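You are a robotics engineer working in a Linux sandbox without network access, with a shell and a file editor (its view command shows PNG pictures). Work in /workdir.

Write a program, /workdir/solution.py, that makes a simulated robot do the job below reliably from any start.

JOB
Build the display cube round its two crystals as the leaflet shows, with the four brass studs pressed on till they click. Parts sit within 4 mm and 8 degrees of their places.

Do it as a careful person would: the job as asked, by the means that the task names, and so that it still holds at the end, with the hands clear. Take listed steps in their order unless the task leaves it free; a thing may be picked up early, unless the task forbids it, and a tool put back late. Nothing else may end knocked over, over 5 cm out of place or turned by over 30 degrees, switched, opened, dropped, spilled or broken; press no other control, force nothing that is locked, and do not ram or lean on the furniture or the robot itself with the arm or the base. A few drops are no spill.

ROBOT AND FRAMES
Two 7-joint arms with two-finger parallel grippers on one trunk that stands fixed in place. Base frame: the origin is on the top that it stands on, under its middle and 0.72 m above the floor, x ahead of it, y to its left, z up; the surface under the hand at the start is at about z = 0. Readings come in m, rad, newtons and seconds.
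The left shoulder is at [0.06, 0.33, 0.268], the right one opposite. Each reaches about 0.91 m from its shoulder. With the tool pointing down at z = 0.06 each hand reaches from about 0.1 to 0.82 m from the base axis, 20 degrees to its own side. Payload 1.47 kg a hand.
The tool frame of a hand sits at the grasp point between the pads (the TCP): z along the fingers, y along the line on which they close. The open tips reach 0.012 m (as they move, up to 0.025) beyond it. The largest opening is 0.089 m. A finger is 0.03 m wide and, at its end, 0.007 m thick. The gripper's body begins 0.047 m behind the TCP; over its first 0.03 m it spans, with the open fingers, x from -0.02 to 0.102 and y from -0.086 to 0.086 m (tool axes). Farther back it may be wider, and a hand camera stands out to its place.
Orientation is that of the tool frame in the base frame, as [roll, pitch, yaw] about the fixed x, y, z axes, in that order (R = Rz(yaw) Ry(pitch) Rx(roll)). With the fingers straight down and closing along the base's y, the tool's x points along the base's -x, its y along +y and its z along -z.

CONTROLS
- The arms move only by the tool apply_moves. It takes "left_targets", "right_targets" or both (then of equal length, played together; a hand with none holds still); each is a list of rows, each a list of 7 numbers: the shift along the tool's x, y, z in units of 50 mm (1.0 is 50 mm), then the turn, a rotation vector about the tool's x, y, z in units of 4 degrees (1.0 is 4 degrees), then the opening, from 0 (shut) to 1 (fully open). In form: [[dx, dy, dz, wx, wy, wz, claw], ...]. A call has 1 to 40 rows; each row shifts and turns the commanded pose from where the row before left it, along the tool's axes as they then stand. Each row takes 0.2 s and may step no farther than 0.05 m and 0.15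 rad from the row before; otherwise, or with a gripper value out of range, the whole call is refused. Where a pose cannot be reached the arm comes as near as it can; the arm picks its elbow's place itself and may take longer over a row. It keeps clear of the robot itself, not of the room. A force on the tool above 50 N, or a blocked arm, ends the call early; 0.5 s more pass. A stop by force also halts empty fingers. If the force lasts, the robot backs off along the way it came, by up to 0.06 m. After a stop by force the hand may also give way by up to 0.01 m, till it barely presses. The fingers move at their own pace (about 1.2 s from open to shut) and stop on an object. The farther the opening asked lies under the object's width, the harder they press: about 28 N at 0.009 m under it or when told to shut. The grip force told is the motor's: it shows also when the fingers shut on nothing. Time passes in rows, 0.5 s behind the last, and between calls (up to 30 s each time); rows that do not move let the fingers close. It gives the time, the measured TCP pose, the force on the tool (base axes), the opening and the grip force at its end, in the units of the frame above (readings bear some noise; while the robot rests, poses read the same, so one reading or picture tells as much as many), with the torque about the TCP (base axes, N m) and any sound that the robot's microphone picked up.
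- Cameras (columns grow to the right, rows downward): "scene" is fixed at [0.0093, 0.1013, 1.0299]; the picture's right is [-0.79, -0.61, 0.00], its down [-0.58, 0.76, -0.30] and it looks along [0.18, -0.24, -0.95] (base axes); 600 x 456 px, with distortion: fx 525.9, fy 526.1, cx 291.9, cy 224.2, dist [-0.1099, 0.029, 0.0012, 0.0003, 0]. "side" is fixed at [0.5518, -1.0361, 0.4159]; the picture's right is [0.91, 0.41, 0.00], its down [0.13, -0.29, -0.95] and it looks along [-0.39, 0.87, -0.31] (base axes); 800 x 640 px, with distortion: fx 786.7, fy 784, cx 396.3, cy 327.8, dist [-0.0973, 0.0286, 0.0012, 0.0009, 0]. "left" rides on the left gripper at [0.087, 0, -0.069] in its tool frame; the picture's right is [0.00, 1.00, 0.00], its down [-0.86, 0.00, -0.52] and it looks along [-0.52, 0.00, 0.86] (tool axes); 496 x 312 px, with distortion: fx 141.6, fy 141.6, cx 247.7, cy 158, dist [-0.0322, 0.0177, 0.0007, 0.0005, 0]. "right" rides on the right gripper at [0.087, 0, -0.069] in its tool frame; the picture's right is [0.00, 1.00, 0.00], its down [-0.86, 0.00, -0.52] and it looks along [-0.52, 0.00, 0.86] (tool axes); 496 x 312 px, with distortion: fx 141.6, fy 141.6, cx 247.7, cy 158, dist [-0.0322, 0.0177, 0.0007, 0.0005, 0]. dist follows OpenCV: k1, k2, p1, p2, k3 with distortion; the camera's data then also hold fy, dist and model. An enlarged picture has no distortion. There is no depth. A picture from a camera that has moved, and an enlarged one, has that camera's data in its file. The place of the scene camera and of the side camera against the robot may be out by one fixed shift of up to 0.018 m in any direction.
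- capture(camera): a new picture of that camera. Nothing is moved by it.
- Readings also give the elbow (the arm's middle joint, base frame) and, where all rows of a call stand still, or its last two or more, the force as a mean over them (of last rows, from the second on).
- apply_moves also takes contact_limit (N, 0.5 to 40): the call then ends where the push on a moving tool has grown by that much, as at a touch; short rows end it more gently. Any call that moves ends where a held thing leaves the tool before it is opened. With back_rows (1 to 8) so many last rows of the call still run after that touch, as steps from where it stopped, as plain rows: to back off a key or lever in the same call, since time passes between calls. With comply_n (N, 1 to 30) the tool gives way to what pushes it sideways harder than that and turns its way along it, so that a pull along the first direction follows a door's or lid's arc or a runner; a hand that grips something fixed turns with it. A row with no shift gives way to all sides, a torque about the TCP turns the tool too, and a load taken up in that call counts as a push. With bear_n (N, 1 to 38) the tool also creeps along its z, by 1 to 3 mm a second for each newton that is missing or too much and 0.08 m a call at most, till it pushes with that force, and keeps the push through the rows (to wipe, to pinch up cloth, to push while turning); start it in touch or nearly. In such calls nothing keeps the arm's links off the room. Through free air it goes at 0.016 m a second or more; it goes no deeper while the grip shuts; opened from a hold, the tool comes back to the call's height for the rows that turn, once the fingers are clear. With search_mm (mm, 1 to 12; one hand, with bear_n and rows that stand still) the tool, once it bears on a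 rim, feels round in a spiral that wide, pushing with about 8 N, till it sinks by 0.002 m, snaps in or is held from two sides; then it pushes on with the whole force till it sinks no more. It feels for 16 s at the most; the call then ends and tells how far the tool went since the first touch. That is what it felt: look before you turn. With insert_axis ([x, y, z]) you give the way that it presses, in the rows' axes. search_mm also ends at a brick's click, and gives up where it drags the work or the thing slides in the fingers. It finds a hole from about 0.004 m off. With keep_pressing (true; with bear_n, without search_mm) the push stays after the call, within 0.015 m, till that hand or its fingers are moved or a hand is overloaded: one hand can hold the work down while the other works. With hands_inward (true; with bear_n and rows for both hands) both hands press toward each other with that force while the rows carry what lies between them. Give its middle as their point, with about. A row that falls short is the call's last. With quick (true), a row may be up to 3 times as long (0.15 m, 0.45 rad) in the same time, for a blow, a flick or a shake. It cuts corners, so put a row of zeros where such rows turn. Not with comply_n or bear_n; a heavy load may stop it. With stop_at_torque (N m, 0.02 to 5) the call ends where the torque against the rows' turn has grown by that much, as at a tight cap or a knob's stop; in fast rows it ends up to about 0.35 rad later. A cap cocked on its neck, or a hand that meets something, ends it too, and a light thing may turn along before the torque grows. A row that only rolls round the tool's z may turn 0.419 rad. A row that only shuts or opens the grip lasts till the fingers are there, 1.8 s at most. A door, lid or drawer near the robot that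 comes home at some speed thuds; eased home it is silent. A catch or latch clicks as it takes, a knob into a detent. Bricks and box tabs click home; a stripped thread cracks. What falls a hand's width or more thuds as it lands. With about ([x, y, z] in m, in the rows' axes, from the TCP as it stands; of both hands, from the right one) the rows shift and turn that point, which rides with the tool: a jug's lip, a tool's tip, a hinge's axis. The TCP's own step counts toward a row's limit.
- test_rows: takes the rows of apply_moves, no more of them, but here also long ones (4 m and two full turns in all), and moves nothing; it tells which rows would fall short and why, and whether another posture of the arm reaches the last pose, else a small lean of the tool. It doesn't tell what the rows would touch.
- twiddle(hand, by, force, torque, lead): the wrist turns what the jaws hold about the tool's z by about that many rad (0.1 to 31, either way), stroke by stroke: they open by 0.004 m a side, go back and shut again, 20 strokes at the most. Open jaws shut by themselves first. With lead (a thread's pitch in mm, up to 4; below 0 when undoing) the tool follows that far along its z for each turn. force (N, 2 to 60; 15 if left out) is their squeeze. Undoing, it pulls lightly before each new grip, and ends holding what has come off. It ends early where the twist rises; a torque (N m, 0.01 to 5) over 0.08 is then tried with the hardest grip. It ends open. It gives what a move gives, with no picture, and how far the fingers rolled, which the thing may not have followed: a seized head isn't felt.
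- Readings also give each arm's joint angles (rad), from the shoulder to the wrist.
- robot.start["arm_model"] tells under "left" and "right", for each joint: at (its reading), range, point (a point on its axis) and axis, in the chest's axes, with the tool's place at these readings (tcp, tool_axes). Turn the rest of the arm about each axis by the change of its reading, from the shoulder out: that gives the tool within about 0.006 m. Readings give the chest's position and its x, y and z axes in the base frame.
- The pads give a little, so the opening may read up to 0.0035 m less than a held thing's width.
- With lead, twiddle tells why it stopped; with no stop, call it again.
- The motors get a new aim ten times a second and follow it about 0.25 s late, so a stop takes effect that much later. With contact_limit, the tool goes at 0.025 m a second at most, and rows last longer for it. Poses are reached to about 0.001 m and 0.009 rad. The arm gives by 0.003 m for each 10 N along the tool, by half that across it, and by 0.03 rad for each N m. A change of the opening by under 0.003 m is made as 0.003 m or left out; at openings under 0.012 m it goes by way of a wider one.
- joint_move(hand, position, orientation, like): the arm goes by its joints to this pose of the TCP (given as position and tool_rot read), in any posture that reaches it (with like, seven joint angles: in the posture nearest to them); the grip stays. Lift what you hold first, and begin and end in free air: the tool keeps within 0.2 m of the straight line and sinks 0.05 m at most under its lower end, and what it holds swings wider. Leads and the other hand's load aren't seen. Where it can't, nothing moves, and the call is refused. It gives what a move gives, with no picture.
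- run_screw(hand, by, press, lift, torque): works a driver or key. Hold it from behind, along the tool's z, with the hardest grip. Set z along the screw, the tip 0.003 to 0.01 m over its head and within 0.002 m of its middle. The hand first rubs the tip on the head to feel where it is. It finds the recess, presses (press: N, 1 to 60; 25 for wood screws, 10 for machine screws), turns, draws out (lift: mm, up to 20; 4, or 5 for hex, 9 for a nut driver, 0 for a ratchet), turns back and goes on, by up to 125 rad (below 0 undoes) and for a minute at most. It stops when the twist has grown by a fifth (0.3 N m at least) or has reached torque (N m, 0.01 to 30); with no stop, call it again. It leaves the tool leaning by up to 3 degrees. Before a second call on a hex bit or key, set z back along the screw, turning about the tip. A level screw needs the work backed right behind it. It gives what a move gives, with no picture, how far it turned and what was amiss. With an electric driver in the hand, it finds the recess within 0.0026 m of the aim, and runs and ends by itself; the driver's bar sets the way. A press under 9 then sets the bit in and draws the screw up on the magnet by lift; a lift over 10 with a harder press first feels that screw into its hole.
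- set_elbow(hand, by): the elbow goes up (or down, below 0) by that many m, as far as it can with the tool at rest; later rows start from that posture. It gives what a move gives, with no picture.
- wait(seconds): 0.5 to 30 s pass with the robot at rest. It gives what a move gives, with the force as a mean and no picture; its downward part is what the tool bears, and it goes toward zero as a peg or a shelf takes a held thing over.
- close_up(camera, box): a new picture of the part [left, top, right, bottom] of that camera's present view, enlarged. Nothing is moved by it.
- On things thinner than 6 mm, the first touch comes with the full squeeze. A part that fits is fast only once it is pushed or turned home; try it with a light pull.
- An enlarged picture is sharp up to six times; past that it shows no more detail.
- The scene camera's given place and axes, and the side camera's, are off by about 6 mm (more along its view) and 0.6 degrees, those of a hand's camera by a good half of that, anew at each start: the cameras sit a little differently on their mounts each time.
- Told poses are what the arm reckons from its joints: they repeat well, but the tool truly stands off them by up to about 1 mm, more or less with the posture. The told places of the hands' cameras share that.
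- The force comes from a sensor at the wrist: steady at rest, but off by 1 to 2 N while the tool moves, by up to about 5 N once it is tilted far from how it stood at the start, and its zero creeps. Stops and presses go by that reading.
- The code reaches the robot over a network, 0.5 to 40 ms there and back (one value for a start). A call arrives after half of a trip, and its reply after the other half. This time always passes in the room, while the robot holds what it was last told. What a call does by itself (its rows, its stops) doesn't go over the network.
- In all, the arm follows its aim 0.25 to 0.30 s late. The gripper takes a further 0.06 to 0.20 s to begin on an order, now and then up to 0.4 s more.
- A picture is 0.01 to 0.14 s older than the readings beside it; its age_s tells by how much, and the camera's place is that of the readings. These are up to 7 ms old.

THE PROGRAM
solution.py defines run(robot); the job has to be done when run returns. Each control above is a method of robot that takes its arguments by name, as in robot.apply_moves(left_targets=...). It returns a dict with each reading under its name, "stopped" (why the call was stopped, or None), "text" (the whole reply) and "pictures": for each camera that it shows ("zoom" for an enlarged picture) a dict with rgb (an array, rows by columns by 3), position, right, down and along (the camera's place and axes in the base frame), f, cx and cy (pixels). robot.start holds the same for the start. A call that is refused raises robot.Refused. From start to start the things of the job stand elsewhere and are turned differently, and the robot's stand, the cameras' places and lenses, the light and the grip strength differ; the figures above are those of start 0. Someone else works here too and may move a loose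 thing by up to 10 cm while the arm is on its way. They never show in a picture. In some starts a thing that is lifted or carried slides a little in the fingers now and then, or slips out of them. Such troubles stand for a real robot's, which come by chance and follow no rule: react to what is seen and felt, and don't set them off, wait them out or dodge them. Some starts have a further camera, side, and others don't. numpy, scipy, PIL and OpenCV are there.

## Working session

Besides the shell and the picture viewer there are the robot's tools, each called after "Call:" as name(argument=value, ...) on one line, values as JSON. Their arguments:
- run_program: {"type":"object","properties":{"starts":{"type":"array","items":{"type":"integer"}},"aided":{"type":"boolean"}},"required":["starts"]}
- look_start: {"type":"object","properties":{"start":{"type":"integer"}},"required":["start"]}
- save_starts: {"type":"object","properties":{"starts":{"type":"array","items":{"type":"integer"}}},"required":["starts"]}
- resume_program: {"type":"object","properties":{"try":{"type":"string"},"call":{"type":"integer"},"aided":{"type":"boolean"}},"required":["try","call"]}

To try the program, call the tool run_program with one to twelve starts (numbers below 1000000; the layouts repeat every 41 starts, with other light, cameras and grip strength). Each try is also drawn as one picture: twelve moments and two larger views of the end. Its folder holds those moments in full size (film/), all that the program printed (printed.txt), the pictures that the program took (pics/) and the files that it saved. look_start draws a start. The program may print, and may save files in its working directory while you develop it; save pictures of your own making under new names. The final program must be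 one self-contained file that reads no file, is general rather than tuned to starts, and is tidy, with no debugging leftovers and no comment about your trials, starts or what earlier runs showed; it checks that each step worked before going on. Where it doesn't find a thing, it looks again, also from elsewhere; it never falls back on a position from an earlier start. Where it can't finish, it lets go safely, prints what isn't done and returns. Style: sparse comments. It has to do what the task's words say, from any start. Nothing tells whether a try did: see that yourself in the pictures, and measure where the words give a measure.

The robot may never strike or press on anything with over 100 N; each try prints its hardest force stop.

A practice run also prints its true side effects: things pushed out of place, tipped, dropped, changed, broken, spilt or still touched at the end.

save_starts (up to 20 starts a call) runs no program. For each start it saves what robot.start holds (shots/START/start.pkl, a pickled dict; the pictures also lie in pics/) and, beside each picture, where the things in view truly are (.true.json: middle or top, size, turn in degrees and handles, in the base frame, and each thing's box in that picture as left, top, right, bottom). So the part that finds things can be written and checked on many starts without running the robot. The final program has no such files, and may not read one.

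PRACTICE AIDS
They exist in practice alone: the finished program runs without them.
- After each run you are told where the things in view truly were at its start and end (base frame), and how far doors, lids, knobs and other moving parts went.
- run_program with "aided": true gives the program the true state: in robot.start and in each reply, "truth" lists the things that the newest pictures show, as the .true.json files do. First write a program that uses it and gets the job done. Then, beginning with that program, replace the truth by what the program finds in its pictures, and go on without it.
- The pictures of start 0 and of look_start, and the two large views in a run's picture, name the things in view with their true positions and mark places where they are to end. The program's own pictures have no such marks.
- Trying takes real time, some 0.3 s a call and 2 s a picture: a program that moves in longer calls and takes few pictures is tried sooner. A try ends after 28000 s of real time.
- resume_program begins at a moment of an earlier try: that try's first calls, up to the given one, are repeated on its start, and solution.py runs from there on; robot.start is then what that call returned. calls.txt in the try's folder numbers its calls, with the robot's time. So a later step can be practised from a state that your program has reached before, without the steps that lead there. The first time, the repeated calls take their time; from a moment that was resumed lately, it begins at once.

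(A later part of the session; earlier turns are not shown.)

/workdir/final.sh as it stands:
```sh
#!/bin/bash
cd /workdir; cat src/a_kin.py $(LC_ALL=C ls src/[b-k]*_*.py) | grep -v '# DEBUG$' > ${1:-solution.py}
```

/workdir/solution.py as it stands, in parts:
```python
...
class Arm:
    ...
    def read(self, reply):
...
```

```bash
cd /workdir && cat src/i_job.py
```

```text
# ---------------------------------------------------------------- handling parts

class Load:
    def __init__(self, part, way, pose):
        self.part, self.way, self.pose, self.home = part, way, pose, part.pose
        self.across = 1 if way.grip.yaw == ALONG else 0  # the part's axis along which the fingers close
        self.box = self.view = self.taken = None  # a picture of it in the hand, and its pose then
        self.slide, self.fits = 0.0, False
        self.turn = np.eye(4)  # how it is to stand in its place

    def tool_at(self, place, height, aside=(0, 0)):
        """The tool's pose with the part so far above its place, and beside it."""
        return moved(place.pose() @ flat(*aside) @ self.turn @ inv(self.pose), height * UP)


class Handler(Finder):
    def sight(self, arm, part):
        """Measures a loose part from where the hand is; tells whether it is there."""
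        kind = part.kind
        view = arm.zoom(round_about(part.corners(), .012))
        turns = [0] if kind.round else np.radians(np.arange(-90, 90, 7.5) if kind is CLIP else [-4, -2, 0, 2, 4])
        reach, give = .012, (.003, .003, 1e-5, 1e-4, 1e-4, 1e-4 if kind.round else .06)
        if kind.upright_pane:
            reach, give = (.01, 0), (.003, 1e-4, 1e-5, 1e-4, .02, .06)
        if kind is LYING:
            reach, turns, give = 0, [0], (.0007, .003, .003, .03, .007, .007)
        _, pose = sweep(kind.shape, [view], part.pose, reach, .001, turns)
        pose, quality = fit(kind.shape, [view], pose, give)
        snap("sight " + kind.name, view, (kind.shape, pose))  # DEBUG
        log("  sight", kind.name, mm(pose), "off", mm(inv(part.pose) @ pose), round(_, 2), round(quality, 2), terr(kind, pose))  # DEBUG
        if quality > .45:
            part.pose = pose
        return quality > .45

    def pick(self, parts, plan):
        """Takes up one of the parts as plan says; gives the arm and the rest of the plan."""
        for _ in range(5):
            part, way, *onward = plan(parts)
            parts, kind, arm = [part], part.kind, way.arm
            log("pick", kind.name, round(np.degrees(kind.lean)), arm.name, way.tilt, way.grip.width, round(way.opening - way.grip.width, 3), "relay" if onward[0] is not None else "", onward[1:], max(a.reply["time"] for a in self.arms))  # DEBUG
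            self.send(arm, way.posture, way.opening)
            planned = part.pose
            if not self.sight(arm, part):
                arm.barred.append(planned @ way.tool)
                raise Lost(part)
            if norm(planned[:3, 3] - part.at) < .004 and norm(turn_between(planned, part.pose)) < .08:
                break
        goal = part.pose @ way.tool
        outside = moved(goal, way.away)
        if arm.glide(outside) and arm.glide(goal, contact_limit=6):
            arm.grip(0)
            if kind.round:
                part.pose = part.pose @ flat(0, 0, way.yaw - ACROSS)
            arm.load = Load(part, way, inv(arm.T) @ part.pose)
        log("  gap", arm.gap, arm.force, mm(inv(goal) @ arm.T), arm.reply["stopped"])  # DEBUG
        if not (arm.load and arm.holding()):
            arm.load = None
            arm.barred.append(goal)
            arm.grip(way.opening)
            arm.glide(outside)
            raise Lost(part)
        self.centre_load(arm)
        arm.glide(outside, step=.012)
        log("  lifted", arm.gap, arm.force, arm.reply["stopped"])  # DEBUG
        self.confirm_hold(arm)
        mishap(self, arm, None)  # DEBUG
        return arm, *onward

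    def centre_load(self, arm):
        """The fingers square the part up and centre it; the picture tells where along them it lies."""
        load = arm.load
        kind, side = load.part.kind, load.across
        pose = load.pose.copy()
        pose[1, 3] = inv(load.way.tool)[1, 3]
        axis = pose[:3, side] * np.sign(pose[1, side])
        if load.way.grip.yaw is not None or kind.round:
            pose[:3, :3] = rot(np.cross(axis, [0, 1, 0])) @ pose[:3, :3]
        load.box = arm.camera_at(arm.T).box_round(round_about(load.part.corners(), .008))
        load.view = arm.view(load.box)
        give = vec(.001, 1e-5 if kind.upright_pane else .001, 1e-5, 1e-4, 1e-4, 1e-4)
        give[side] = .0005
        seen, quality = fit(kind.shape, [load.view], arm.T @ pose, give)
        snap("grip " + kind.name, load.view, (kind.shape, seen))  # DEBUG
        log("  grip", mm(inv(arm.T @ pose) @ seen), round(quality, 2), terr(kind, seen))  # DEBUG
        load.pose = inv(arm.T) @ seen if quality > .45 else pose
        load.taken = arm.T @ load.pose

    def check_load(self, arm):
        """Notes how far the part has slid in the fingers; of a pane it only tells whether it is as it was."""
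        self.confirm_hold(arm)
        load = arm.load
        if load.part.kind is LYING:
            return self.check_swing(arm)
        view = arm.view(load.box)
        slide, alike = slide_between(load.part.kind.shape, load.taken, load.view, view)
        if alike > .3 and not load.part.kind.upright_pane:
            load.pose = inv(arm.T) @ moved(arm.T @ load.pose, (load.slide - slide) * UP)
            load.slide = slide
        if load.part.kind is TOP:
            self.check_turn(arm, view)
        snap("load " + load.part.kind.name, view, (load.part.kind.shape, arm.T @ load.pose))  # DEBUG
        log("  load", round(slide * 1e3, 1), round(alike, 2), arm.gap, terr(load.part.kind, arm.T @ load.pose))  # DEBUG
        return alike > .45 and abs(slide) < .0012

    @staticmethod
    def check_turn(arm, view):
        """Notes how far the top pane has turned about its round knob."""
        pose = arm.T @ arm.load.pose
        _, seen = sweep(TOP.shape, [view], pose, 0, .001, np.radians(np.linspace(-20, 20, 81)))
        seen, quality = fit(TOP.shape, [view], seen, (.0005, .0005, .001, .01, .01, .02))
        turn = yaw_of(inv(pose) @ seen)
        log("  turn", mm(inv(pose) @ seen), round(quality, 2))  # DEBUG
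        if quality > .6 and abs(turn) > .012:
            arm.load.pose = arm.load.pose @ flat(0, 0, turn)

    @staticmethod
    def check_swing(arm):
        """Measures a pane that hangs by its tabs and may have swung about them; tells whether it was seen."""
        shape, pose, hinge = LYING.shape, arm.T @ arm.load.pose, frame(arm.load.way.grip.hold * UP)
        view = arm.zoom(round_about(put(pose, shape.corners), .04))
        starts = [pose @ hinge @ frame(R=rot([0, swing, 0])) @ inv(hinge) for swing in np.linspace(-.6, .6, 61)]
        _, seen = max((sweep(shape, [view], start, .002, .001, axes=(1, 2)) for start in starts), key=lambda f: f[0])
        seen, quality = fit(shape, [view], seen, (.002, .001, .002, .02, .02, .02))
        snap("swing", view, (shape, seen))  # DEBUG
        log("  swing", mm(inv(pose) @ seen), round(quality, 2), terr(LYING, seen))  # DEBUG
        if quality > .5:
            arm.load.pose = inv(arm.T) @ seen
        return quality > .5

    def check_foot(self, arm):
        """Measures the foot of a pane that hangs from the fingers."""
        kind, pose = arm.load.part.kind, arm.T @ arm.load.pose
        if kind is LYING:
            return self.check_swing(arm)
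        shape, ends = foot_shape(kind), put(pose, np.outer([-.5, .5], [0, kind.body[0][1], 0]))
        view = arm.zoom(ends[[np.argmin(norm(ends - put(arm.T, arm.eye[:3, 3])))]])
        _, seen = sweep(shape, [view], pose, (.001, .009), .0005)
        seen, quality = fit(shape, [view], seen, (.0005, .002, 1e-5, 1e-5, 1e-5, 1e-5), (.001, .0007))
        snap("foot " + kind.name, view, (shape, seen))  # DEBUG
        log("  foot", mm(inv(pose) @ seen), round(quality, 2), terr(kind, seen))  # DEBUG
        if quality > .5:
            arm.load.pose = inv(arm.T) @ seen

    def bring(self, arm, target, any_turn=False, tilt=None):
        """Carries the load to above its place; gives the way in and out there."""
        load = arm.load
        grip, part = load.way.grip, load.part
        self.make_room(arm)
        yaws, tilt = self.yaws(None if any_turn else grip.yaw), load.way.tilt if tilt is None else tilt
        way = self.way(arm, part, target, grip, yaws, tilt) or self.way(arm, part, target, grip, yaws, tilt, TIGHT)
        if not way:
            raise Stuck(f"the {part.kind.name} can't be brought to its place")
        self.travel(arm, way.posture)
        load.turn = flat(0, 0, way.yaw - (ACROSS if part.kind.round else load.way.yaw))
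        return way

    def let_go(self, arm, way):
        load = arm.load
        arm.press(arm.T, 1)
        self.confirm_hold(arm)
        load.part.kind, load.part.pose = load.part.kind.base, arm.T @ load.pose
        arm.grip(way.opening)
        arm.load = None
        arm.glide(moved(arm.aim, way.away), step=.012)

    def set_down(self, arm, spot):
        part, pane = arm.load.part, arm.load.part.kind.upright_pane
        way = self.bring(arm, spot, any_turn=not pane)
        for across in .0015 * vec(0, 0, -1, 1, -2, 2, 0) if pane else [0]:
            self.check_load(arm)
            goal = spot @ flat(across, 0) @ arm.load.turn @ inv(arm.load.pose)
            arm.glide(moved(goal, (.026 if pane else .008) * UP), contact_limit=6)
            arm.glide(moved(goal, -.005 * UP), step=.001, contact_limit=3)
            log("  set down", mm(inv(spot @ arm.load.turn) @ arm.T @ arm.load.pose), arm.force, arm.reply["stopped"])  # DEBUG
            if arm.T[2, 3] < goal[2, 3] + .0045:
                break
        self.let_go(arm, way)
        part.pose = flat(*part.at[:2], yaw_of(part.pose), spot[2, 3])

    def stand_up(self, part):
        """Turns a fallen part toward upright, about the line on which the fingers close, and sets it down."""
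        arm, spot, tilt = self.pick([part], lambda _: self.turn_plan(part))
        way = self.bring(arm, spot, True, tilt)
        self.confirm_hold(arm)
        goal = spot @ way.tool
        goal = moved(goal, -put(goal @ arm.load.pose, part.kind.shape.corners)[:, 2].min() * UP)
        arm.glide(moved(goal, .012 * UP), contact_limit=6)
        arm.glide(moved(goal, -.005 * UP), step=.001, contact_limit=3)
        log("  stood", mm(inv(goal) @ arm.T), arm.force, arm.reply["stopped"])  # DEBUG
        snap("stood", arm.view(arm.load.box), (part.kind.shape, arm.T @ arm.load.pose))  # DEBUG
        self.let_go(arm, way)
        part.pose = flat(*part.at[:2])
        raise Lost(part)

    def shove(self, part):
        """Slides a part that no hand can take toward the open; failing that, allows the failed grips again."""
        stroke = self.drag_plan(part) if part.kind is LYING else part.kind.base in SMALL and self.shove_plan(part)
        if not stroke:
            if not any(arm.shunned or arm.barred for arm in self.arms):
                raise Trouble(f"no hand can take the {part.kind.name}")
            for arm in self.arms:
                arm.shunned, arm.barred = [], []
            return
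        arm, posture, start, stop, end = stroke
        log("shove", part.kind.name, arm.name, mm(part.pose), mm(start), mm(stop))  # DEBUG
        self.send(arm, posture, DRAG_GAP * (part.kind is LYING))
        if part.kind is LYING:
            arm.glide(start, contact_limit=3)
            snap("drag", arm.view(), (LYING.shape, part.pose))  # DEBUG
            log("  drag from", mm(arm.T), arm.force, arm.reply["stopped"])  # DEBUG
            arm.wipe(stop @ inv(start) @ arm.aim, 6)
            snap("dragged", arm.view(), (LYING.shape, end))  # DEBUG
            part.pose = end
        elif arm.glide(start, contact_limit=5) and arm.glide(stop, step=.004, contact_limit=6):
            part.pose = end
            arm.glide(moved(stop, .004 * unit((start - stop)[:3, 3])))
        arm.barred.append(start)
        log("  shoved", mm(arm.T), arm.force, arm.reply["stopped"])  # DEBUG
        arm.glide(moved(arm.aim, .06 * UP), step=.012)
        raise Lost(part)

    def put_aside(self, arm):
        """Sets the load down again: a pane in its slot, anything else on an open spot or where it came from."""
        load = arm.load
        for spot in self.free_spots(load.part) + [load.home]:
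            try:
                return self.set_down(arm, spot)
            except (Stuck, NoWay):
                continue
        raise Trouble(f"there is nowhere to put the {load.part.kind.name}")

    @staticmethod
    def lay_down(arm):
        """Lowers the load where it is till it touches, and lets go."""
        arm.glide(moved(arm.T, -arm.T[2, 3] * UP), step=.01, contact_limit=3)
        arm.load.part.pose, arm.load = arm.T @ arm.load.pose, None
        arm.grip(arm.gap + .012)

    def withdraw(self, arm):
        self.rise(arm)
        self.make_room(arm.other)


# ---------------------------------------------------------------- the job

class Place:
    """Where one part belongs: on the part of another place, or midway between several."""

    def __init__(self, kind, bases, offset):
        self.kind, self.bases, self.offset = kind, bases, offset
        self.part, self.clicked, self.steps = None, False, 0

    def holds(self, part):
        off = inv(self.pose()) @ part.pose
        square = lean_of(off) < .04 and (self.kind.round or abs(wrap(yaw_of(off), np.pi)) < .12)
        return part.kind is self.kind and norm(off[:2, 3]) < .004 and abs(off[2, 3]) < .004 and square

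    def pose(self):
        poses = [base.part.pose @ self.offset for base in self.bases]
        at = np.array([T[:3, 3] for T in poses])
        if len(poses) == 1:
            return flat(*at[0, :2], yaw_of(poses[0]), at[0, 2])
        along = at[2:].mean(0) - at[:2].mean(0)
        return flat(*at.mean(0)[:2], np.arctan2(along[1], along[0]), at[:, 2].mean())


class Job(Handler):
    def __init__(self, robot):
        super().__init__(robot)
        self.ground = ground = Place(PLINTH, [], None)
        self.unseated, self.shaken = None, False
        sides = [Place(SIDE, [ground], flat(x, 0, 0, FLOOR)) for x in (-SIDE_X, SIDE_X)]
        clips = [Place(CLIP, [side], flat(0, y, 0, PANE_HEIGHT)) for side in sides for y in (-TAB_Y, TAB_Y)]
        self.places = [Place(TALL, [ground], flat(-RING_X, RING_Y, 0, FLOOR)),
                       Place(SQUAT, [ground], flat(RING_X, RING_Y, 0, FLOOR)),
                       Place(MIRROR, [ground], flat(0, BACK_Y, np.pi / 2, FLOOR)), *sides, *clips,
                       Place(TOP, clips, flat(0, 0, 0, CLIP_BODY)),
                       *[Place(STUD, [clip], flat(0, 0, 0, CLIP_BODY + GLASS)) for clip in clips]]

    def measure(self, part, view, reach):
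        """Measures the plinth, or a part that is already on it; tells whether it was seen."""
        kind, screens, windows = part.kind, self.screens(part), (.0015, .001, .0007)
        give = {PLINTH: vec(.001, .001, 1e-5, 1e-5, 1e-5, .005), SIDE: vec(.0005, .001, 1e-5, 1e-5, .015, .005),
                CLIP: vec(.002, .002, 1e-5, 1e-5, 1e-5, .02), TOP: vec(.002, .002, .001, .005, .005, .01)
                }.get(kind, vec(.001, .001, .001, .01, .01, 1e-5 if kind.round else .01))
        if kind.upright_pane and abs(put(inv(part.pose), view.T[:3, 3])[0]) < .03:
            give[1], reach = 1e-5, (reach, 0)
        pose, quality = fit(kind.shape, [view], part.pose, give, windows, screens)
        _, start = sweep(kind.shape, [view], part.pose, reach, .001, screens=screens)
        other, merit = fit(kind.shape, [view], start, give, windows, screens)
        if merit > quality + .12:
            pose, quality = other, merit
        snap("measure " + kind.name, view, (kind.shape, pose))  # DEBUG
        log("  measure", kind.name, mm(inv(self.the(PLINTH).pose) @ pose), round(quality, 2), terr(kind, pose))  # DEBUG
        if quality > .4:
            self.shift(part, pose)
        return quality > .4

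    def measure_bases(self, arm, place):
        view = arm.zoom(round_about(np.vstack([base.part.corners() for base in place.bases]), .005))
        for base in place.bases:
            self.measure(base.part, view, .003)

    def height_left(self, arm, place):
        self.confirm_hold(arm)
        log("  at", mm(inv(place.pose() @ arm.load.turn) @ arm.T @ arm.load.pose), arm.force, arm.gap)  # DEBUG
        return (arm.T @ arm.load.pose)[2, 3] - place.pose()[2, 3]

    def feel_foot(self, arm, place):
        """Touches both ends of the channel with a pane's foot, which tells how the pane hangs in the fingers."""
        load, depth, aside, touches = arm.load, place.kind.depth, .012, []
        arm.glide(moved(arm.aim, max(depth + .045 - self.height_left(arm, place), 0) * UP))
        height = depth + .045
        for along in (-aside, aside):
            arm.glide(load.tool_at(place, height, (0, along)), contact_limit=6)
            arm.glide(load.tool_at(place, depth - .008, (0, along)), step=.0015, contact_limit=3)
            touches.append(self.height_left(arm, place))
            height = touches[0] + .013
            arm.glide(load.tool_at(place, touches[-1] + .013, (0, along)))
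        turn = (touches[0] - touches[1]) / (place.kind.body[0][1] - 2 * aside + .004)
        grip = frame(load.way.grip.hold * UP)
        swing = frame(R=rot([turn * (abs(turn) > .012) * np.sign(load.turn[0, 0]), 0, 0]))
        load.pose = load.pose @ grip @ swing @ inv(grip) @ frame((depth - np.mean(touches)) * UP)
        load.view, load.taken = arm.view(load.box), arm.T @ load.pose
        log("  felt", np.round(touches, 4), round(np.degrees(turn), 1), terr(place.kind, load.taken))  # DEBUG

    def lower_pane(self, arm, place):
        """Lowers a pane into its channel, moving away from an end that it comes down on."""
        load, depth, along = arm.load, place.kind.depth, 0.0
        for n, across in enumerate(.001 * vec(0, 0, -1, 1, 0, -1, 1, 0, -1, 1)):
            if not self.check_load(arm) or n in (4, 7):
                self.feel_foot(arm, place)
                along = 0.0
            arm.glide(load.tool_at(place, depth + .018, (across, along)), contact_limit=6)
            self.check_foot(arm)
            self.measure_bases(arm, place)
            arm.settle(load.tool_at(place, depth + .016, (across, along)))
            mouth = place.pose()[:3, 3] + depth * UP
            unburdened, hanging = arm.force, arm.twist_about(mouth)
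            arm.glide(load.tool_at(place, -.003, (across, along)), step=.001, contact_limit=3)
            arm.bear_down(load.tool_at(place, 0, (across, along)), 4, unburdened)
            if self.height_left(arm, place) < depth - .009:
                return True
            twist = (arm.twist_about(mouth) - hanging) @ place.pose()[:3, 0]
            along -= .0012 * np.sign(twist) * (abs(twist) > .04)
            log("  MISSED", twist, along)  # DEBUG
            arm.glide(moved(arm.aim, .03 * UP), step=.005)
        return False

    def lower_part(self, arm, place):
        """Lowers a part into its ring or onto its tab or pins, trying round about if it doesn't go down."""
        load, kind = arm.load, place.kind
        play, rest = .0035 if kind is STUD else .002, np.inf

        def short():
            if self.height_left(arm, place) > play:
                self.check_load(arm)
            return self.height_left(arm, place)

        for aside in .0013 * vec([0, 0], [0, 0], [0, 1], [0, -1], [1, 0], [-1, 0], [0, 2], [0, -2], [2, 0], [-2, 0]):
            self.check_load(arm)
            arm.glide(load.tool_at(place, kind.depth + .018, aside), contact_limit=6)
            self.check_load(arm)
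            self.measure_bases(arm, place)
            arm.settle(load.tool_at(place, kind.depth + .016, aside))
            unburdened, goal = arm.force, load.tool_at(place, -.003, aside)
            arm.glide(goal, step=.001, contact_limit=3)
            if short() < kind.depth - .002 or kind in SMALL:
                for force in (4, 7):
                    goal = arm.bear_down(goal, force, unburdened)
                if short() > play + .001 and kind in SMALL:
                    arm.feel_in(10)
                before, rest = rest, short()
                if rest < play + .002 * (abs(rest - before) < .0007):  # the same depth twice may be its seat, too
                    return True
            log("  MISSED")  # DEBUG
            arm.glide(moved(arm.aim, .015 * UP), step=.005)
        return False

    def fit_in(self, arm, place):
        part, plinth = arm.load.part, self.the(PLINTH)
        kind = part.kind
        way = self.bring(arm, place.pose())
        if not self.measure(plinth, arm.zoom(plinth.corners()), .006):
            arm.shunned.append(way.posture)
            raise Lost(plinth)
        arm.heard = ""
        if not (self.lower_pane if kind.upright_pane else self.lower_part)(arm, place):
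            arm.glide(arm.load.tool_at(place, kind.lift), step=.012)
            raise Stuck(f"the {kind.name} doesn't go in")
        self.let_go(arm, way)
        part.pose = moved(part.pose, (place.pose()[2, 3] - part.at[2]) * UP)
        place.clicked = "snap" in arm.heard
        if not self.measure(part, arm.zoom(round_about(part.corners(), .01)), .003) and not kind.upright_pane:
            raise Lost(part)
        self.finish(arm, part, place)

    def finish(self, arm, part, place):
        if part.kind.upright_pane:
            self.inspect(arm, part, place)
        if part.kind is STUD and not place.clicked:
            self.click_home(arm, part)
        part.placed, place.part = True, part

    def inspect(self, arm, pane, place):
        """Looks at a pane from the side, to see that it stands square in its channel and where along it."""
        plinth = self.the(PLINTH)
        sides = [down(yaw_of(pane.pose) + askew + side, tilt)
                 for askew, tilt, side in product((0, .4, -.4), (0, .3, -.3), (0, np.pi))]
        goals = [frame(pane.at + .06 * UP - R @ vec(-.025, 0, .135), R) for R in sides]
        found = self.space(arm, .012).postures(goals, arm.q)
        if not found:
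            return
        self.send(arm, min(found, key=lambda f: f[2] + .05 * f[0])[1])
        self.measure(plinth, arm.zoom(plinth.corners()), .003)
        view, shape, screens = arm.zoom(round_about(pane.corners(), .015)), pane.kind.shape, self.screens()
        seat = place.pose() @ flat(0, 0, np.pi * (abs(wrap(yaw_of(pane.pose) - yaw_of(place.pose()))) > 1))
        pose, quality = fit(shape, [view], seat, (.0003, .002, 1e-5, 1e-5, .015, .005), screens=screens)
        turns, give = np.radians(range(-14, 15, 2)), (.0003, .002, .002, .03, .01, .005)
        _, start = sweep(shape, [view], moved(seat, .011 * UP), .012, .002, turns, screens, (1, 2))
        other, merit = fit(shape, [view], start, give, (.003, .002, .001, .0007), screens)
        snap("inspect", view, (shape, pose))  # DEBUG
        log("  inspect", mm(inv(seat) @ pose), round(quality, 2), terr(pane.kind, pose), mm(inv(seat) @ other), round(merit, 2))  # DEBUG
        if merit > max(quality + .15, .45) and (lean_of(other) > .05 or other[2, 3] > seat[2, 3] + .005):
            pane.pose = other
            raise Stuck(f"the {pane.kind.name} isn't down in its channel")
        if quality > .4:
            pane.pose = pose

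    def click_home(self, arm, stud):
        """Presses the stud on with the shut fingertips."""
        R, above, arm.heard = arm.aim[:3, :3], arm.aim, ""
        for _ in range(2):
            pose = frame(stud.at + STUD.height * UP - R @ fingertip(R), R)
            arm.grip(0)
            arm.glide(moved(pose, .012 * UP))
            arm.glide(moved(pose, -.004 * UP), step=.002, contact_limit=4)
            log("  touch", mm(inv(pose) @ arm.T), arm.force)  # DEBUG
            for force in (7, 13, 19, 25, 31, 36):
                arm.press(pose, force)
                log("  press", force, mm(inv(pose) @ arm.T), arm.force)  # DEBUG
                if "snap" in arm.heard:
                    break
            arm.press(pose, 1)
            arm.glide(above)
            arm.grip(.04)
            self.measure(stud, arm.zoom(round_about(stud.corners(), .01)), .003)
            if "snap" in arm.heard:
                return
        raise Stuck("the stud doesn't click")

    def fetch(self, place):
        """Takes up a part for this place, or does what has to come before that."""
        target = place.pose()
        loose = sorted((p for p in self.every(place.kind) if not p.placed), key=lambda p: norm(p.at - target[:3, 3]))
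        fallen = [p for p in loose if p.kind is not place.kind]
        if place.holds(loose[0]) and loose[0] is not self.unseated:
            arm = None
            if place.kind in (*PANES, STUD):
                _, way, _ = self.plan(loose[:1], target)
                self.send(arm := way.arm, way.posture, way.opening)
            self.finish(arm, loose[0], place)
        elif fallen and place.kind in SMALL:
            self.stand_up(fallen[0])
        else:
            arm, spot = self.pick(fallen or loose, lambda parts: self.plan(parts, target))
            arm.load.fits = spot is None
            if spot is not None:
                self.set_down(arm, spot)

    def clear_site(self):
        """Moves a small part that the walls would put out of reach to an open spot; tells whether there was one."""
        for part in self.every(CLIP) + self.every(STUD):
            self.parts.append(Part(CUBE, self.the(PLINTH).pose))
            spots = [] if part.kind.lean or self.in_reach(part, TIGHT) else self.free_spots(part)
            self.parts.pop()
            if spots and self.in_reach(part, AWKWARD):
                self.set_down(*self.pick([part], lambda _: self.shift_plan(part, spots)))
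                return True
        return False

    def hints(self, part, place):
        """Where a part that has just been lost is likely to be."""
        near = part.kind is place.kind and norm((part.at - place.pose()[:3, 3])[:2]) < .03
        return [place.pose()] if near else [part.pose] if part.kind.base in SMALL else []

    def step(self, place):
        arm = next((a for a in self.arms if a.load), None)
        if self.lost and (arm is None or self.lost[0].kind is PLINTH):
            self.find_again(self.hints(self.lost[0], place))
        elif arm and (self.lost or not arm.load.fits):
            self.put_aside(arm)
        elif arm:
            self.fit_in(arm, place)
        elif all(part.placed for part in self.every(place.kind)):
            self.look_for(place.kind)
        else:
            try:
                if not (place.kind in (TALL, MIRROR) and self.clear_site()):
                    self.fetch(place)
            except OutOfReach as trouble:
                self.shove(trouble.part)

    def doubt_crystals(self):
        """After a fall onto the plinth, the crystals count as lost till they are seen in their rings again."""
        self.shaken = False
        for place in self.places[:2]:
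            if place.part:
                self.lost.append(place.part)
                place.part.placed, place.part = False, None

    def build(self):
        self.prepare()
        self.ground.part = plinth = self.the(PLINTH)
        self.places = self.places[:CUT]  # DEBUG
        while place := next((p for p in self.places if p.part is None), None):
            doom(self.robot, place) if not place.steps else 0  # DEBUG
            place.steps += 1
            if place.steps > 30:
                raise Trouble(f"the {place.kind.name} doesn't get to its place")
            try:
                self.step(place)
            except Lost as trouble:
                log("LOST", trouble)  # DEBUG
                tell(self.robot, trouble.part.kind.name)  # DEBUG
                self.lost += [trouble.part] * (trouble.part not in self.lost)
                if isinstance(trouble, Dropped) and place.kind in (SQUAT, *PANES):
                    self.shaken |= norm(trouble.part.at - plinth.at) < .2
            except Stuck:
                log("TROUBLE", __import__("sys").exc_info()[1])  # DEBUG
                self.unseated = min(self.every(place.kind), key=lambda p: norm(p.at - place.pose()[:3, 3]))
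                for arm in self.arms:
                    if arm.load:
                        arm.load.fits = False
            except (NoWay, self.robot.Refused):
                log("TROUBLE", __import__("sys").exc_info()[1])  # DEBUG
                continue
            if place.part and self.shaken:
                self.doubt_crystals()

    def stand_back(self):
        """Sets down what a hand still holds and takes both hands away."""
        for arm in sorted(self.arms, key=lambda a: a.load is None):
            for action in (self.put_aside, self.lay_down, self.withdraw):
                try:
                    if arm.load or action == self.withdraw:
                        action(arm)
                except Exception as trouble:
                    print(trouble)


def run(robot):
    robot = Spy(robot)  # DEBUG
    job = Job(robot)
    try:
        job.build()
    except Exception as trouble:
        print("stopped:", trouble)
        log(__import__("traceback").format_exc())  # DEBUG
    job.stand_back()
    left = [place.kind.name for place in job.places if place.part is None]
    print("not done: " + ", ".join(left) if left else "the cube is built")
```

```bash
cd /workdir && cat src/f_world.py src/e_parts.py
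```

```text
# ---------------------------------------------------------------- the work place

# tool: the tool in the part's frame; away: the straight way out from there; posture: the arm at that way's far end.
Way = namedtuple("Way", "cost arm grip yaw tilt tool away opening posture")
ROOMY, TIGHT, AWKWARD = range(3)  # how little room a plan makes do with
DRAG_GAP = .045


class Bench:
    """The robot, the things round it, and the ways to reach them."""

    def __init__(self, robot):
        self.robot = robot
        self.arms = left, right = [Arm(robot, name) for name in HANDS]
        left.other, right.other = right, left
        shoulders = [arm.kin.shoulder for arm in self.arms]
        left.stand = right.stand = self.stand = stand_blocks(shoulders)
        left.guard = right.guard = guard_balls(shoulders)
        self.parts, self.lost, self.builders = [], [], []
        self.rng = np.random.default_rng(0)

    def every(self, kind):
        return [p for p in self.parts if p.kind.base is kind]

    def the(self, kind):
        return next(iter(self.every(kind)), None)

    def holder(self, part):
        return next((arm for arm in self.arms if arm.load and arm.load.part is part), None)

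    def shift(self, part, pose):
        """Notes a part's new pose; what is built on the plinth goes along with that."""
        change, part.pose = pose @ inv(part.pose), pose
        for p in self.parts if part.kind is PLINTH else ():
            p.pose = change @ p.pose if p.placed else p.pose

    def blinds(self, view, posture=None):
        """The robot as balls that may hide things from this camera."""
        balls = [[.006 - .224 * z, 0, .1 + z, .034] for z in np.arange(0, .7, .03)]
        balls += [[-.14, 0, .8, .09], [0, 0, .02, .056], [0, 0, .07, .05]]
        balls += [[x, 0, .1, .036] for x in (-.07, -.035, .03, .055)]
        for arm in self.arms:
            x, y, _ = arm.kin.shoulder
            balls += [[x, y, z, .051] for z in np.arange(.02, .17, .02)] + [[x - .065, y, .025, .04]]
            balls += [[*at, .014] for at in circle(.051, 0, x, y, n=16)]
            balls += list((arm.body(posture)[:len(LINK)] if arm is view.arm else arm.body()) + [0, 0, 0, .008])
            if arm.load:
                load, T = arm.load.part.kind.balls(), view.tool if arm is view.arm else arm.T
                balls += list(np.c_[put(T @ arm.load.pose, load[:, :3]), load[:, 3] + .005])
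        balls = np.array(balls)
        return balls[norm(balls[:, :3] - view.T[:3, 3]) > balls[:, 3] + .01]

    def walls(self):
        """Bounds the work place, which lies before the leaflet: what is behind and beside it is kept clear of."""
        blocks = [block(frame(), (-1.35, 0, 0), (2, 6, 4))]
        if self.the(SHEET) is None:
            return blocks + [block(frame(), (1.6, 0, 0), (2, 6, 4)), block(frame(), (0, 1.47, 0), (6, 2, 4))]
        T = self.the(SHEET).pose
        left = min(-.6, put(inv(T), self.arms[0].kin.shoulder)[0] - .14)
        return blocks + [block(T, (0, 1.1, 0), (6, 2, 4)), block(T, (left - 1, 0, 0), (2, 6, 4)),
                         block(T, (1.66, 0, 0), (2, 3, .32)), block(T, (1.55, 0, 0), (2, .26, .62))]

    def obstacles(self, without=None, above=0.0):
        blocks = [b for p in self.parts if p is not without and not self.holder(p) for b in p.blocks()] + self.walls()
        return [b for b in blocks if inv(b[0])[2, 3] + np.abs(b[0][:3, 2]) @ b[1] > above]

    def resting(self, arm):
        """A folded posture, turned as far out of the other arm's way as the room allows."""
        q = np.tile(vec(0, -.5, 0, 1.9, 0, 1.74, 0), (9, 1))
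        q[:, 0] = np.linspace(-1.2, .4, 9)
        space = Space(arm, self.obstacles(), MAX_GAP, alone=True)
        return q[np.argmax(np.minimum(space.room(q), .012))]

    def way(self, arm, part, pose, grip, yaws, tilt, level=ROOMY):
        """The best way for this hand to come in on the part standing at pose, or None."""
        if norm(pose[:2, 3] - arm.kin.shoulder[:2]) > .9:
            return None
        things, other = self.obstacles(part, pose[2, 3] + grip.tips - .001), self.resting(arm.other)
        tools = np.array([grasp(grip, yaw, tilt) for yaw in yaws])
        allowed = arm.allows(pose @ tools)
        for slack in ([.016], [.009], [.007] + [.046] * (part.kind is STUD))[level]:
            opening = grip.width + slack
            space = Space(arm, things, opening, margin=.004 if level == ROOMY else .0015, other=other)
            if slack > .02:  # fingers that come in wide may shut a little way into a guarded zone
                for gap in (grip.width, grip.width + slack / 2):
                    shut = Space(arm, things, gap, margin=0)
                    shut.guard = arm.guard - [0, 0, 0, .006]
                    allowed &= shut.hand_room(pose @ tools) > 0
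            free = np.flatnonzero((space.hand_room(pose @ tools) > 0) & allowed)
            for i, q, cost in space.postures(pose @ tools[free], arm.q)[:10]:
                goal = pose @ tools[free[i]]
                slanted = [-goal[:3, 2]] if abs(tilt) > .25 and pose[2, 3] < .005 else []
                for direction in [UP] + slanted:
                    away = part.kind.lift * direction
                    outside = space.slide(q, moved(goal, away))
                    if outside is not None and all(np.abs(outside - bad).max() > .3 for bad in arm.shunned):
                        return Way(cost, arm, grip, yaws[free[i]], tilt, tools[free[i]], away, opening, outside)
        return None

    @staticmethod
    def yaws(yaw, level=ROOMY):
        return np.linspace(0, 2 * np.pi, (12, 36, 72)[level], False) if yaw is None else [yaw, yaw + np.pi]

    def carry_plan(self, part, target, arms, level, relay=False):
        """The best way to pick the part such that the same grip can also set it down at target."""
        kind, best, price = part.kind, None, np.inf
        for tilt in kind.all_tilts if relay or level == AWKWARD else kind.tilts:
            for arm in arms:
                for rank, grip in enumerate([*kind.grips, *(kind.spare_grips if relay else ())]):
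                    extra = 2 * abs(tilt) + .5 * rank
                    pick = extra + .4 < price and self.way(arm, part, part.pose, grip, self.yaws(grip.yaw, level),
                                                           tilt, level)
                    if not pick or pick.cost + extra + .2 > price:
                        continue
                    yaws = self.yaws(None if relay and not kind.upright_pane else grip.yaw)
                    place = self.way(arm, part, target, grip, yaws, tilt, min(level, TIGHT))
                    if place and pick.cost + place.cost + extra < price:
                        best, price = pick, pick.cost + place.cost + extra
        return best

    def free_spots(self, part):
        """Open places on the table, first those that a hand can come to in the most ways; for a pane, the rack's."""
        if part.kind.upright_pane:
            taken = [p.at for p in self.parts if p.kind in PANES and p is not part]
            slots = [self.the(RACK).pose @ slot for slot in SLOTS] * (part.kind is LYING)
            return [slot for slot in slots if all(norm(slot[:3, 3] - at) > .03 for at in taken)]
        x, y = np.meshgrid(np.arange(-.42, .48, .02), np.arange(-.5, -.14, .02))
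        spots = put(self.the(SHEET).pose, np.c_[x.ravel(), y.ravel(), np.full(x.size, .004)])
        things = self.obstacles(part)
        room = np.min([distance(b, spots) for b in things + self.stand], 0) - part.kind.radius
        folded = np.min([norm(spots[:, :2] - at) for at in ([0, 0], *[a.kin.shoulder[:2] for a in self.arms])], 0)
        worth = np.minimum(room, .06) + .3 * np.minimum(folded, .22) - .05 * norm(spots - self.the(PLINTH).at)
        chosen = []
        for k in np.argsort(-worth):
            if room[k] > .02 and len(chosen) < 12 and all(norm(spots[k] - spots[c]) > .05 for c in chosen):
                chosen.append(k)
        turns = [down(yaw, tilt) for yaw in self.yaws(None)[::2] for tilt in (-.3, 0, .5, .9)]
        spaces = [Space(arm, things, .05, other=self.resting(arm.other)) for arm in self.builders]
        for k in chosen:
            goals = [frame(spots[k] + .03 * UP, R) for R in turns]
            ways = {i for space in spaces for i, _, _ in space.postures(goals, self.resting(self.arms[0]))}
            worth[k] += .15 * len(ways) / len(turns)
        return [flat(*spots[k, :2]) for k in sorted(chosen, key=lambda k: -worth[k])[:6]]

    def in_reach(self, part, level):
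        return any(self.way(arm, part, part.pose, grip, self.yaws(grip.yaw, level), tilt, level)
                   for tilt in part.kind.all_tilts for arm in self.arms
                   for grip in [*part.kind.grips, *part.kind.spare_grips])

    def relay_plan(self, part, target, level):
        """For a part that no one grip can bring to its place: a way to pick it, and a spot to take it from anew."""
        home = part.pose
        for spot in self.free_spots(part) if self.in_reach(part, level) else ():
            part.pose = spot
            onward = part.kind is LYING or self.carry_plan(part, target, self.builders, level)
            part.pose = home
            pick = onward and self.carry_plan(part, spot, self.arms, level, relay=True)
            if pick:
                return pick, spot
        return None, None

    def plan(self, parts, target):
        """One of the parts, a way to pick it, and the spot where it must first be set down, if any."""
        for level in (ROOMY, TIGHT, AWKWARD):
            for part in parts:
                pick = self.carry_plan(part, target, self.builders, level)
                if pick:
                    return part, pick, None
            for part in parts:
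                pick, spot = self.relay_plan(part, target, level)
                if pick:
                    return part, pick, spot
        raise OutOfReach(parts[0])

    def shift_plan(self, part, spots):
        """The part, a way to pick it, and one of the spots to take it to."""
        for level in (ROOMY, TIGHT, AWKWARD):
            for spot in spots:
                pick = self.carry_plan(part, spot, self.arms, level, relay=True)
                if pick:
                    return part, pick, spot
        raise OutOfReach(part)

    def turn_plan(self, part):
        """A way to pick a fallen part, and a spot and tilt of the hand at which it will be nearer to upright."""
        (grip,), spots = part.kind.grips, self.free_spots(part)
        tilts = np.linspace(0 if grip.corner else -.42, 1.08, 7)
        turns = {(a, np.clip(b - a, -part.kind.lean, part.kind.lean)) for a in tilts for b in tilts if a != b}
        for start, turn in sorted(turns, key=lambda t: (-round(abs(t[1]), 3), t[1] < 0, abs(t[0]))):
            for level, arm in [(level, arm) for level in (ROOMY, TIGHT, AWKWARD) for arm in self.builders]:
                yaws = self.yaws(None, level) if part.kind.round else [np.pi * (turn < 0)]
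                pick = self.way(arm, part, part.pose, grip, yaws, start, level)
                for spot in spots[:3] if pick else ():
                    if self.way(arm, part, spot, grip, self.yaws(None), start + turn):
                        return part, pick, spot, start + turn
        raise OutOfReach(part)

    def stroke_way(self, strokes, demerits, gap, things, pushed=()):
        """Picks among strokes of the finger tips (steps by ways): the arm, its posture above, the start and the end."""
        for arm in self.arms:
            before, during = (Space(arm, blocks, gap, margin=.0015, other=self.resting(arm.other))
                              for blocks in ([*things, *pushed], things))
            room = np.min([before.hand_room(strokes[0]), *map(during.hand_room, strokes)], 0)
            free = np.flatnonzero((room > 0) & arm.allows(strokes[0]))
            free = free[np.argsort(demerits[free])[:30]]
            for i, q, _ in sorted(before.postures(strokes[0, free], arm.q), key=lambda f: f[2] + .05 * f[0])[:10]:
                start, stop = strokes[[0, -1], free[i]]
                above, there = before.slide(q, moved(start, .06 * UP)), during.slide(q, stop)
                if above is not None and there is not None and during.slide(there, moved(stop, .06 * UP)) is not None:
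                    return arm, above, start, stop
        return None

    def shove_plan(self, part):
        """A stroke of the shut finger tips that pushes a small part toward the open, and the part's pose after it."""
        others, radius = self.obstacles(part, part.at[2] + .002), part.kind.radius
        trails = part.at + circle(1, 0, n=16)[:, None] * np.linspace(0, .07, 8)[:, None]
        low, high = (np.min([distance(b, trails + z * UP) for b in others + self.stand], 0) for z in (.008, .08))
        worth = np.minimum(low, .04) + np.minimum(high, .12)
        worth[np.minimum.accumulate(low, 1) < min(low[0, 0], radius) - .001] = 0
        gains = worth[:, 2:] - worth[0, 0] - .1 * norm(trails[:, 2:] - part.at)
        yaws = self.yaws(None, TIGHT)
        square = [down(yaw, tilt) for tilt in STEEP for yaw in yaws]
        rolled = [down(yaw, tilt) @ rot([roll, 0, 0])
                  for roll, tilt, yaw in product((.35, -.35, .65, -.65), (0, .35, -.35, .65, -.65, .95), yaws)]
        hands = [np.array([frame(.003 * UP - R @ fingertip(R), R) for R in turns]) for turns in (square, rolled)]
        tries = product(hands, (.018, .011), (0, .005, -.005, .009, -.009))
        for (tools, back, aside), k in product(tries, np.argsort(-gains.max(1))[:np.sum(gains.max(1) > 0)]):
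            end = trails[k, 2 + gains[k].argmax()]
            heading = unit(end - part.at)
            points = np.linspace(part.at - (radius + back) * heading, end - .018 * heading, 6)
            strokes = np.array([frame(p + aside * np.cross(UP, heading)) @ tools for p in points])
            askew = np.abs(np.sin(2 * np.arcsin((tools[:, :3, 1] @ heading).clip(-1, 1))))
            way = self.stroke_way(strokes, askew + lean_of(-tools.T), 0, others, part.blocks())
            if way:
                return *way, moved(part.pose, end - part.at)
        return None

    def drag_plan(self, part):
        """A stroke that drags a fallen pane by its face to where a hand can take it, and the pane's pose after it."""
        home, others = part.pose, self.obstacles(part)
        middle, slope = frame(put(home, PANE_HEIGHT / 2 * UP)), np.cross(UP, home[:3, 0]) * np.sign(home[2, 0])
        turns = [down(yaw, tilt) for tilt in (0, .4, -.4, .8) for yaw in self.yaws(None)]
        tools = middle @ frame(R=rot(slope)) @ [frame(GLASS / 2 * UP - R @ fingertip(R, DRAG_GAP), R) for R in turns]
        for shift in np.vstack([circle(r, 0, n=12) for r in (.025, .045, .07, .1, .14)]):
            steps = np.array([frame(shift * t) for t in np.linspace(0, 1, 8)])
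            room = Space.apart(np.array([put(T @ home, LYING.balls()[:, :3]) for T in steps]), 0, others + self.stand)
            if room.min() > min(room[0], 0) - .004:
                part.pose = steps[-1] @ home
                way = self.in_reach(part, ROOMY) and self.stroke_way(steps[:, None] @ tools, np.arange(len(tools)),
                                                                     DRAG_GAP, others)
                end, part.pose = part.pose, home
                if way:
                    return *way, end
        return None


# ---------------------------------------------------------------- the kit

FLOOR, RIM = .018, .04  # heights of the plinth's top and of its channels
RING_X, RING_Y = .031, -.008
SIDE_X, BACK_Y, TAB_Y = .0782, .0555, .032
GLASS, PANE_HEIGHT, MIRROR_HEIGHT = .005, .1, .112
CLIP_BODY, CLIP_TOP = .016, .03
RACK_FLOOR = .01
SLOTS = [flat(0, .1, np.pi / 2, RACK_FLOOR), flat(-.04, -.05, 0, RACK_FLOOR), flat(.04, -.05, 0, RACK_FLOOR)]
STEEP = (0, .2, -.2, .35, -.35, .5, -.5, .65, -.65, .8, .95, 1.1)  # all the tilts of a hand that are tried
LEAFLET = frame((0, -.0955, 0), rot([1.08, 0, 0]))  # its face: x across, y up the page


def plinth_shape():
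    slab = brick(.199, .135, 0, FLOOR)
    channels = [brick(.012, .0976, FLOOR, RIM, x=x) for x in (-SIDE_X, SIDE_X)]
    channels.append(brick(.1366, .012, FLOOR, RIM, y=BACK_Y))
    edges = slab.edges("any", lowest=1)[:4] + [e for c in channels for e in loop(c.rings[1], "bright")]
    for x in (-RING_X, RING_X):
        edges += loop(circle(.0172, .0251, x, RING_Y), "bright") + loop(circle(.0135, .0251, x, RING_Y), "bright", -1)
    return Shape(channels + [slab], edges, .0031)


def crystal_shape(cue, *profile):
    body = turned(*profile)
    return Shape([body, turned((.0125, 0), (.0125, .009))], body.edges(cue, lowest=1), .002)


def stud_shape():
    body = turned((.00615, 0), (.008, .0021), (.008, .011), (.0055, .0157))
    return Shape([body], body.edges("warm") + loop(body.rings[-1], "any"), .0012)


def clip_shape():
    body = brick(.0132, .02, 0, CLIP_BODY)
    pin = turned((.0025, CLIP_BODY), (.0025, .026), (.0008, CLIP_TOP))
    return Shape([body, pin], body.edges("any", lowest=1) + loop(body.rings[1], "any") + pin.edges("any", lowest=3)
                 + loop(circle(.0008, CLIP_TOP, n=8), "any"), .001)


def pane_shape(length, height, tabs_at=(), whole=False):
    tabs = [Solid(oblong(GLASS, .012, height, y=y), oblong(GLASS, .012, .1076, y=y), oblong(.003, .01, .1088, y=y))
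            for y in tabs_at]
    pane = brick(GLASS, length, 0 if whole else .024, height)
    edges = [e for tab in tabs for e in tab.edges("teal", lowest=1)]
    if whole:
        return Shape(tabs, edges + pane.edges("teal"), .003, [pane])
    edges += loop(pane.rings[1], "teal")
    return Shape(tabs, edges + pane.edges("teal", lowest=2), .002, [pane]) if tabs else Shape([pane], edges, .0025)


def foot_shape(kind):
    pane = brick(GLASS, kind.body[0][1], 0, MIRROR_HEIGHT if kind is MIRROR else PANE_HEIGHT)
    return Shape([pane], pane.edges("teal"), .004, least=12)


def top_shape():
    pane, knob = brick(.188, .104, 0, GLASS), turned((.008, GLASS), (.01, .01), (.01, .025), (.008, .027))
    edges = pane.edges("teal") + loop(knob.rings[-1], "any")
    edges += [e for x in (-.078, .078) for y in (-TAB_Y, TAB_Y) for e in loop(circle(.0061, GLASS, x, y), "bright", -1)]
    return Shape([knob], edges, .004, [pane])


def rack_shape():
    board = brick(.19, .26, 0, RACK_FLOOR)
    rims = [put(T, oblong(GLASS, *size)) for T, size in zip(SLOTS, ((.13, MIRROR_HEIGHT), *[(.09, PANE_HEIGHT)] * 2))]
    return Shape([board], board.edges("warm") + [e for rim in rims for e in loop(rim, "teal")], .006)


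def leaflet_shape():
    page, normal = put(LEAFLET, oblong(.421, .299, 0, y=.1495)), LEAFLET[:3, 2]
    edges = [(a, b, normal, normal, np.cross(b - a, normal), False, "any") for a, b in zip(page, np.roll(page, -1, 0))]
    return Shape([], edges, .012, [Solid(oblong(.42, .193, 0), oblong(.42, .01, .265, y=.05))])


class Kind:
    """body: boxes as size x, size y, from z, to z, rounding; depth: how far the part sinks into its place."""

    def __init__(self, name, shape, body, count=1, depth=0.0, grips=(), spare_grips=()):
        self.name, self.shape, self.body, self.count = name, shape, body, count
        self.depth, self.grips, self.spare_grips = depth, grips, spare_grips
        self.height = max(b[3] for b in body)
        self.radius = max(np.hypot(b[0] / 2 - b[4], b[1] / 2 - b[4]) + b[4] for b in body)
        self.round = body[0][4] > 0
        self.upright_pane = self.height > .1 > self.radius
        self.lift = max(self.height + (.035 if self.upright_pane else .015), .06)
        self.tilts, self.all_tilts = (0, .25, -.25, .5) if self.upright_pane else (0, .2, -.2), STEEP
        self.base, self.forms, self.lean = self, [self], 0.0

    def may_lie(self, cue, middle, rests, marks=()):
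        """Adds the ways in which it rests after a fall (lean and roll, in degrees), as kinds with the foot toward x."""
        body, *others = self.shape.solids
        edges = [*body.edges(cue, not self.round), *(e for solid in others for e in solid.edges("any")), *marks]
        for lean, roll in np.radians(rests):
            R = rot([0, -lean, 0]) @ rz(roll)
            T = frame((middle * np.sin(lean), 0, -(self.shape.corners @ R[2]).min()), R)
            shape = Shape([solid.tipped(T) for solid in self.shape.solids], tipped(T, edges), .0012)
            (x, y, z), inverted = np.abs(shape.corners).max(0), lean > 3
            grip = Grip(None if inverted else ALONG, 2 * y, .0015, put(T, middle * UP)[2], middle < .01)
            form = Kind(self.name, shape, [(2 * x, 2 * y, 0, z, y * inverted)], grips=[grip])
            form.base, form.lean, form.lift = self, lean, self.lift
            self.forms.append(form)

    def balls(self):
        grids = [np.meshgrid(*[np.linspace(a, b, int((b - a) / .02) + 2)
                               for a, b in ((-x / 2 + r / 2, x / 2 - r / 2), (-y / 2 + r / 2, y / 2 - r / 2),
                                            (z0 + .004, z1))], [.0085]) for x, y, z0, z1, r in self.body]
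        return np.vstack([np.stack(g, -1).reshape(-1, 4) for g in grids])


# The hand's yaw on the part (None for any), the part's width there, heights of the finger tips and the grip's middle,
# whether that is always at the fingers' far corner, how far a tilted hand stays short of the part's middle,
# and, for a grip on a pane's tabs, where it is along the pane.
Grip = namedtuple("Grip", "yaw width tips hold corner short tab", defaults=[False, 0.0, None])
ACROSS, ALONG = np.pi / 2, 0.0

PLINTH = Kind("plinth", plinth_shape(), [(.2, .136, 0, FLOOR, 0)])
CUBE = Kind("cube", PLINTH.shape, [(.188, .124, 0, .16, 0)])
RACK = Kind("rack", rack_shape(), [(.19, .26, 0, RACK_FLOOR, 0)])
SHEET = Kind("leaflet", leaflet_shape(), [(.42, .193, 0, .265, 0)])
TALL = Kind("tall crystal", crystal_shape("purple", (.01285, .009), (.0144, .0306), (.0122, .0514), (.001, .0697)),
            [(.029, .029, 0, .07, .0145)], 1, .007, [Grip(None, .0285, .016, .033)])
SQUAT = Kind("squat crystal", crystal_shape("warm", (.012, .0093), (.0188, .0212), (.0187, .0315), (.009, .0426)),
             [(.038, .038, 0, .043, .019)], 1, .007, [Grip(None, .0375, .013, .028)])
MIRROR = Kind("mirror", pane_shape(.13, MIRROR_HEIGHT), [(GLASS, .13, 0, MIRROR_HEIGHT, 0)], 1, .02,
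              [Grip(ACROSS, GLASS, .076, .096)])
SIDE = Kind("side pane", pane_shape(.09, PANE_HEIGHT, (-TAB_Y, TAB_Y)), [(GLASS, .09, 0, .109, 0)], 2, .022,
            [Grip(ACROSS, GLASS, .066, .086)])
CLIP = Kind("clip", clip_shape(), [(.0132, .02, 0, CLIP_BODY, 0), (.005, .005, 0, CLIP_TOP, .0025)], 4, .009,
            [Grip(ACROSS, .0132, .003, .01), Grip(ALONG, .02, .003, .01)],
            [Grip(None, .005, .018, .024), *[Grip(ACROSS, .0132, .003, .01, short=d) for d in (.008, .011)]])
TOP = Kind("top pane", top_shape(), [(.188, .104, 0, GLASS, 0), (.02, .02, 0, .027, .01)], 1, .014,
           [Grip(ACROSS, .022, .008, .018)], [Grip(None, .022, .008, .018)])
STUD = Kind("stud", stud_shape(), [(.016, .016, 0, .016, .008)], 4, .009, [Grip(None, .016, .0025, .009)])
LYING = copy(SIDE)  # a side pane that has fallen: only its tabs fit between the fingers
LYING.shape = pane_shape(.09, PANE_HEIGHT, (-TAB_Y, TAB_Y), whole=True)
LYING.grips = [Grip(ALONG, 2 * (TAB_Y - abs(y)) + .012, -RIM, .104, tab=y) for y in (0, -TAB_Y, TAB_Y)]
LYING.tilts = LYING.all_tilts = (-.75, -.6, -.9, -.45, -1.05, -1.2, 1.2, -1.4, 1.4, -1.57, 1.57)
TALL.may_lie("purple", .033, [(86, 0), (96, 0)])
SQUAT.may_lie("warm", .026, [(73, 0), (90, 0), (131, 0), (180, 0)])
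CLIP.may_lie("any", .008, [(90, 0), (90, 90)])
STUD.may_lie("warm", .0065, [(49, 0), (90, 0), (118, 0), (180, 0)],
             loop(circle(.0055, .0157), "any")
             + tipped(frame(R=rot([np.pi, 0, 0])), loop(circle(.0033, 0), "bright", -1)))


class Part:
    def __init__(self, kind, pose):
        self.kind, self.pose = kind, pose
        self.placed = False

    @property
    def at(self):
        return self.pose[:3, 3]

    def corners(self):
        return put(self.pose, self.kind.shape.corners)

    def blocks(self):
        T = self.pose
        if self.kind is SHEET:
            return [block(T @ LEAFLET, (0, .14, -.076), (.43, .33, .16))]
        blocks = [block(T, (0, 0, (z0 + z1) / 2), (x, y, z1 - z0), r) for x, y, z0, z1, r in self.kind.body]
        if self.kind is PLINTH:
            blocks += [block(T, (x, 0, RIM / 2), (.012, .097, RIM)) for x in (-SIDE_X, SIDE_X)]
            blocks += [block(T, (0, BACK_Y, RIM / 2), (.136, .012, RIM))]
            blocks += [drum(T @ flat(x, RING_Y), 0, .025, .0172) for x in (-RING_X, RING_X)]
        if self.kind is RACK:
            blocks += [block(T @ slot, (0, 0, 0), (.019, y, .036)) for slot, y in zip(SLOTS, (.146, .106, .106))]
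        return blocks


def grasp(grip, yaw, tilt):
    """The tool's pose in the part's frame; a tilted hand takes a low part nearer to the fingers' lower corner."""
    R = down(yaw, tilt)
    if grip.tab is not None:
        side, rise = (.015, .0005 + .004 * np.tan(abs(tilt))) if abs(tilt) < 1.1 else (-.015, .002)
        corner = .0015 * unit(R[:, 2] * [1, 1, 0]) + (PANE_HEIGHT + rise) * UP
        return frame(corner - R @ vec(side * np.sign(tilt), grip.tab, tip_of(grip.width)), R)
    aside = .009 * (1 if grip.corner else np.clip(tilt / .5, -1, 1) * (grip.hold - grip.tips < .014))
    back = (grip.hold - grip.tips - (.015 - abs(aside)) * np.sin(abs(tilt))) / np.cos(tilt)
    middle = grip.hold * UP - grip.short * unit(R[:, 2] * [1, 1, 0]) * (tilt != 0)
    return frame(middle - R @ vec(-aside, 0, tip_of(grip.width) - back), R)
```

```bash
cd /workdir && cp -r src src_bak6 && ./final.sh solution.py && cp solution.py final_b.py && python3 lint.py solution.py && wc -l solution.py && grep -c DEBUG solution.py; python3 -c "import ast;ast.parse(open('/workdir/solution.py').read())"
```

```text
unused sweep score 814
unused sweep count 814
unused def run
2468 solution.py
0
```

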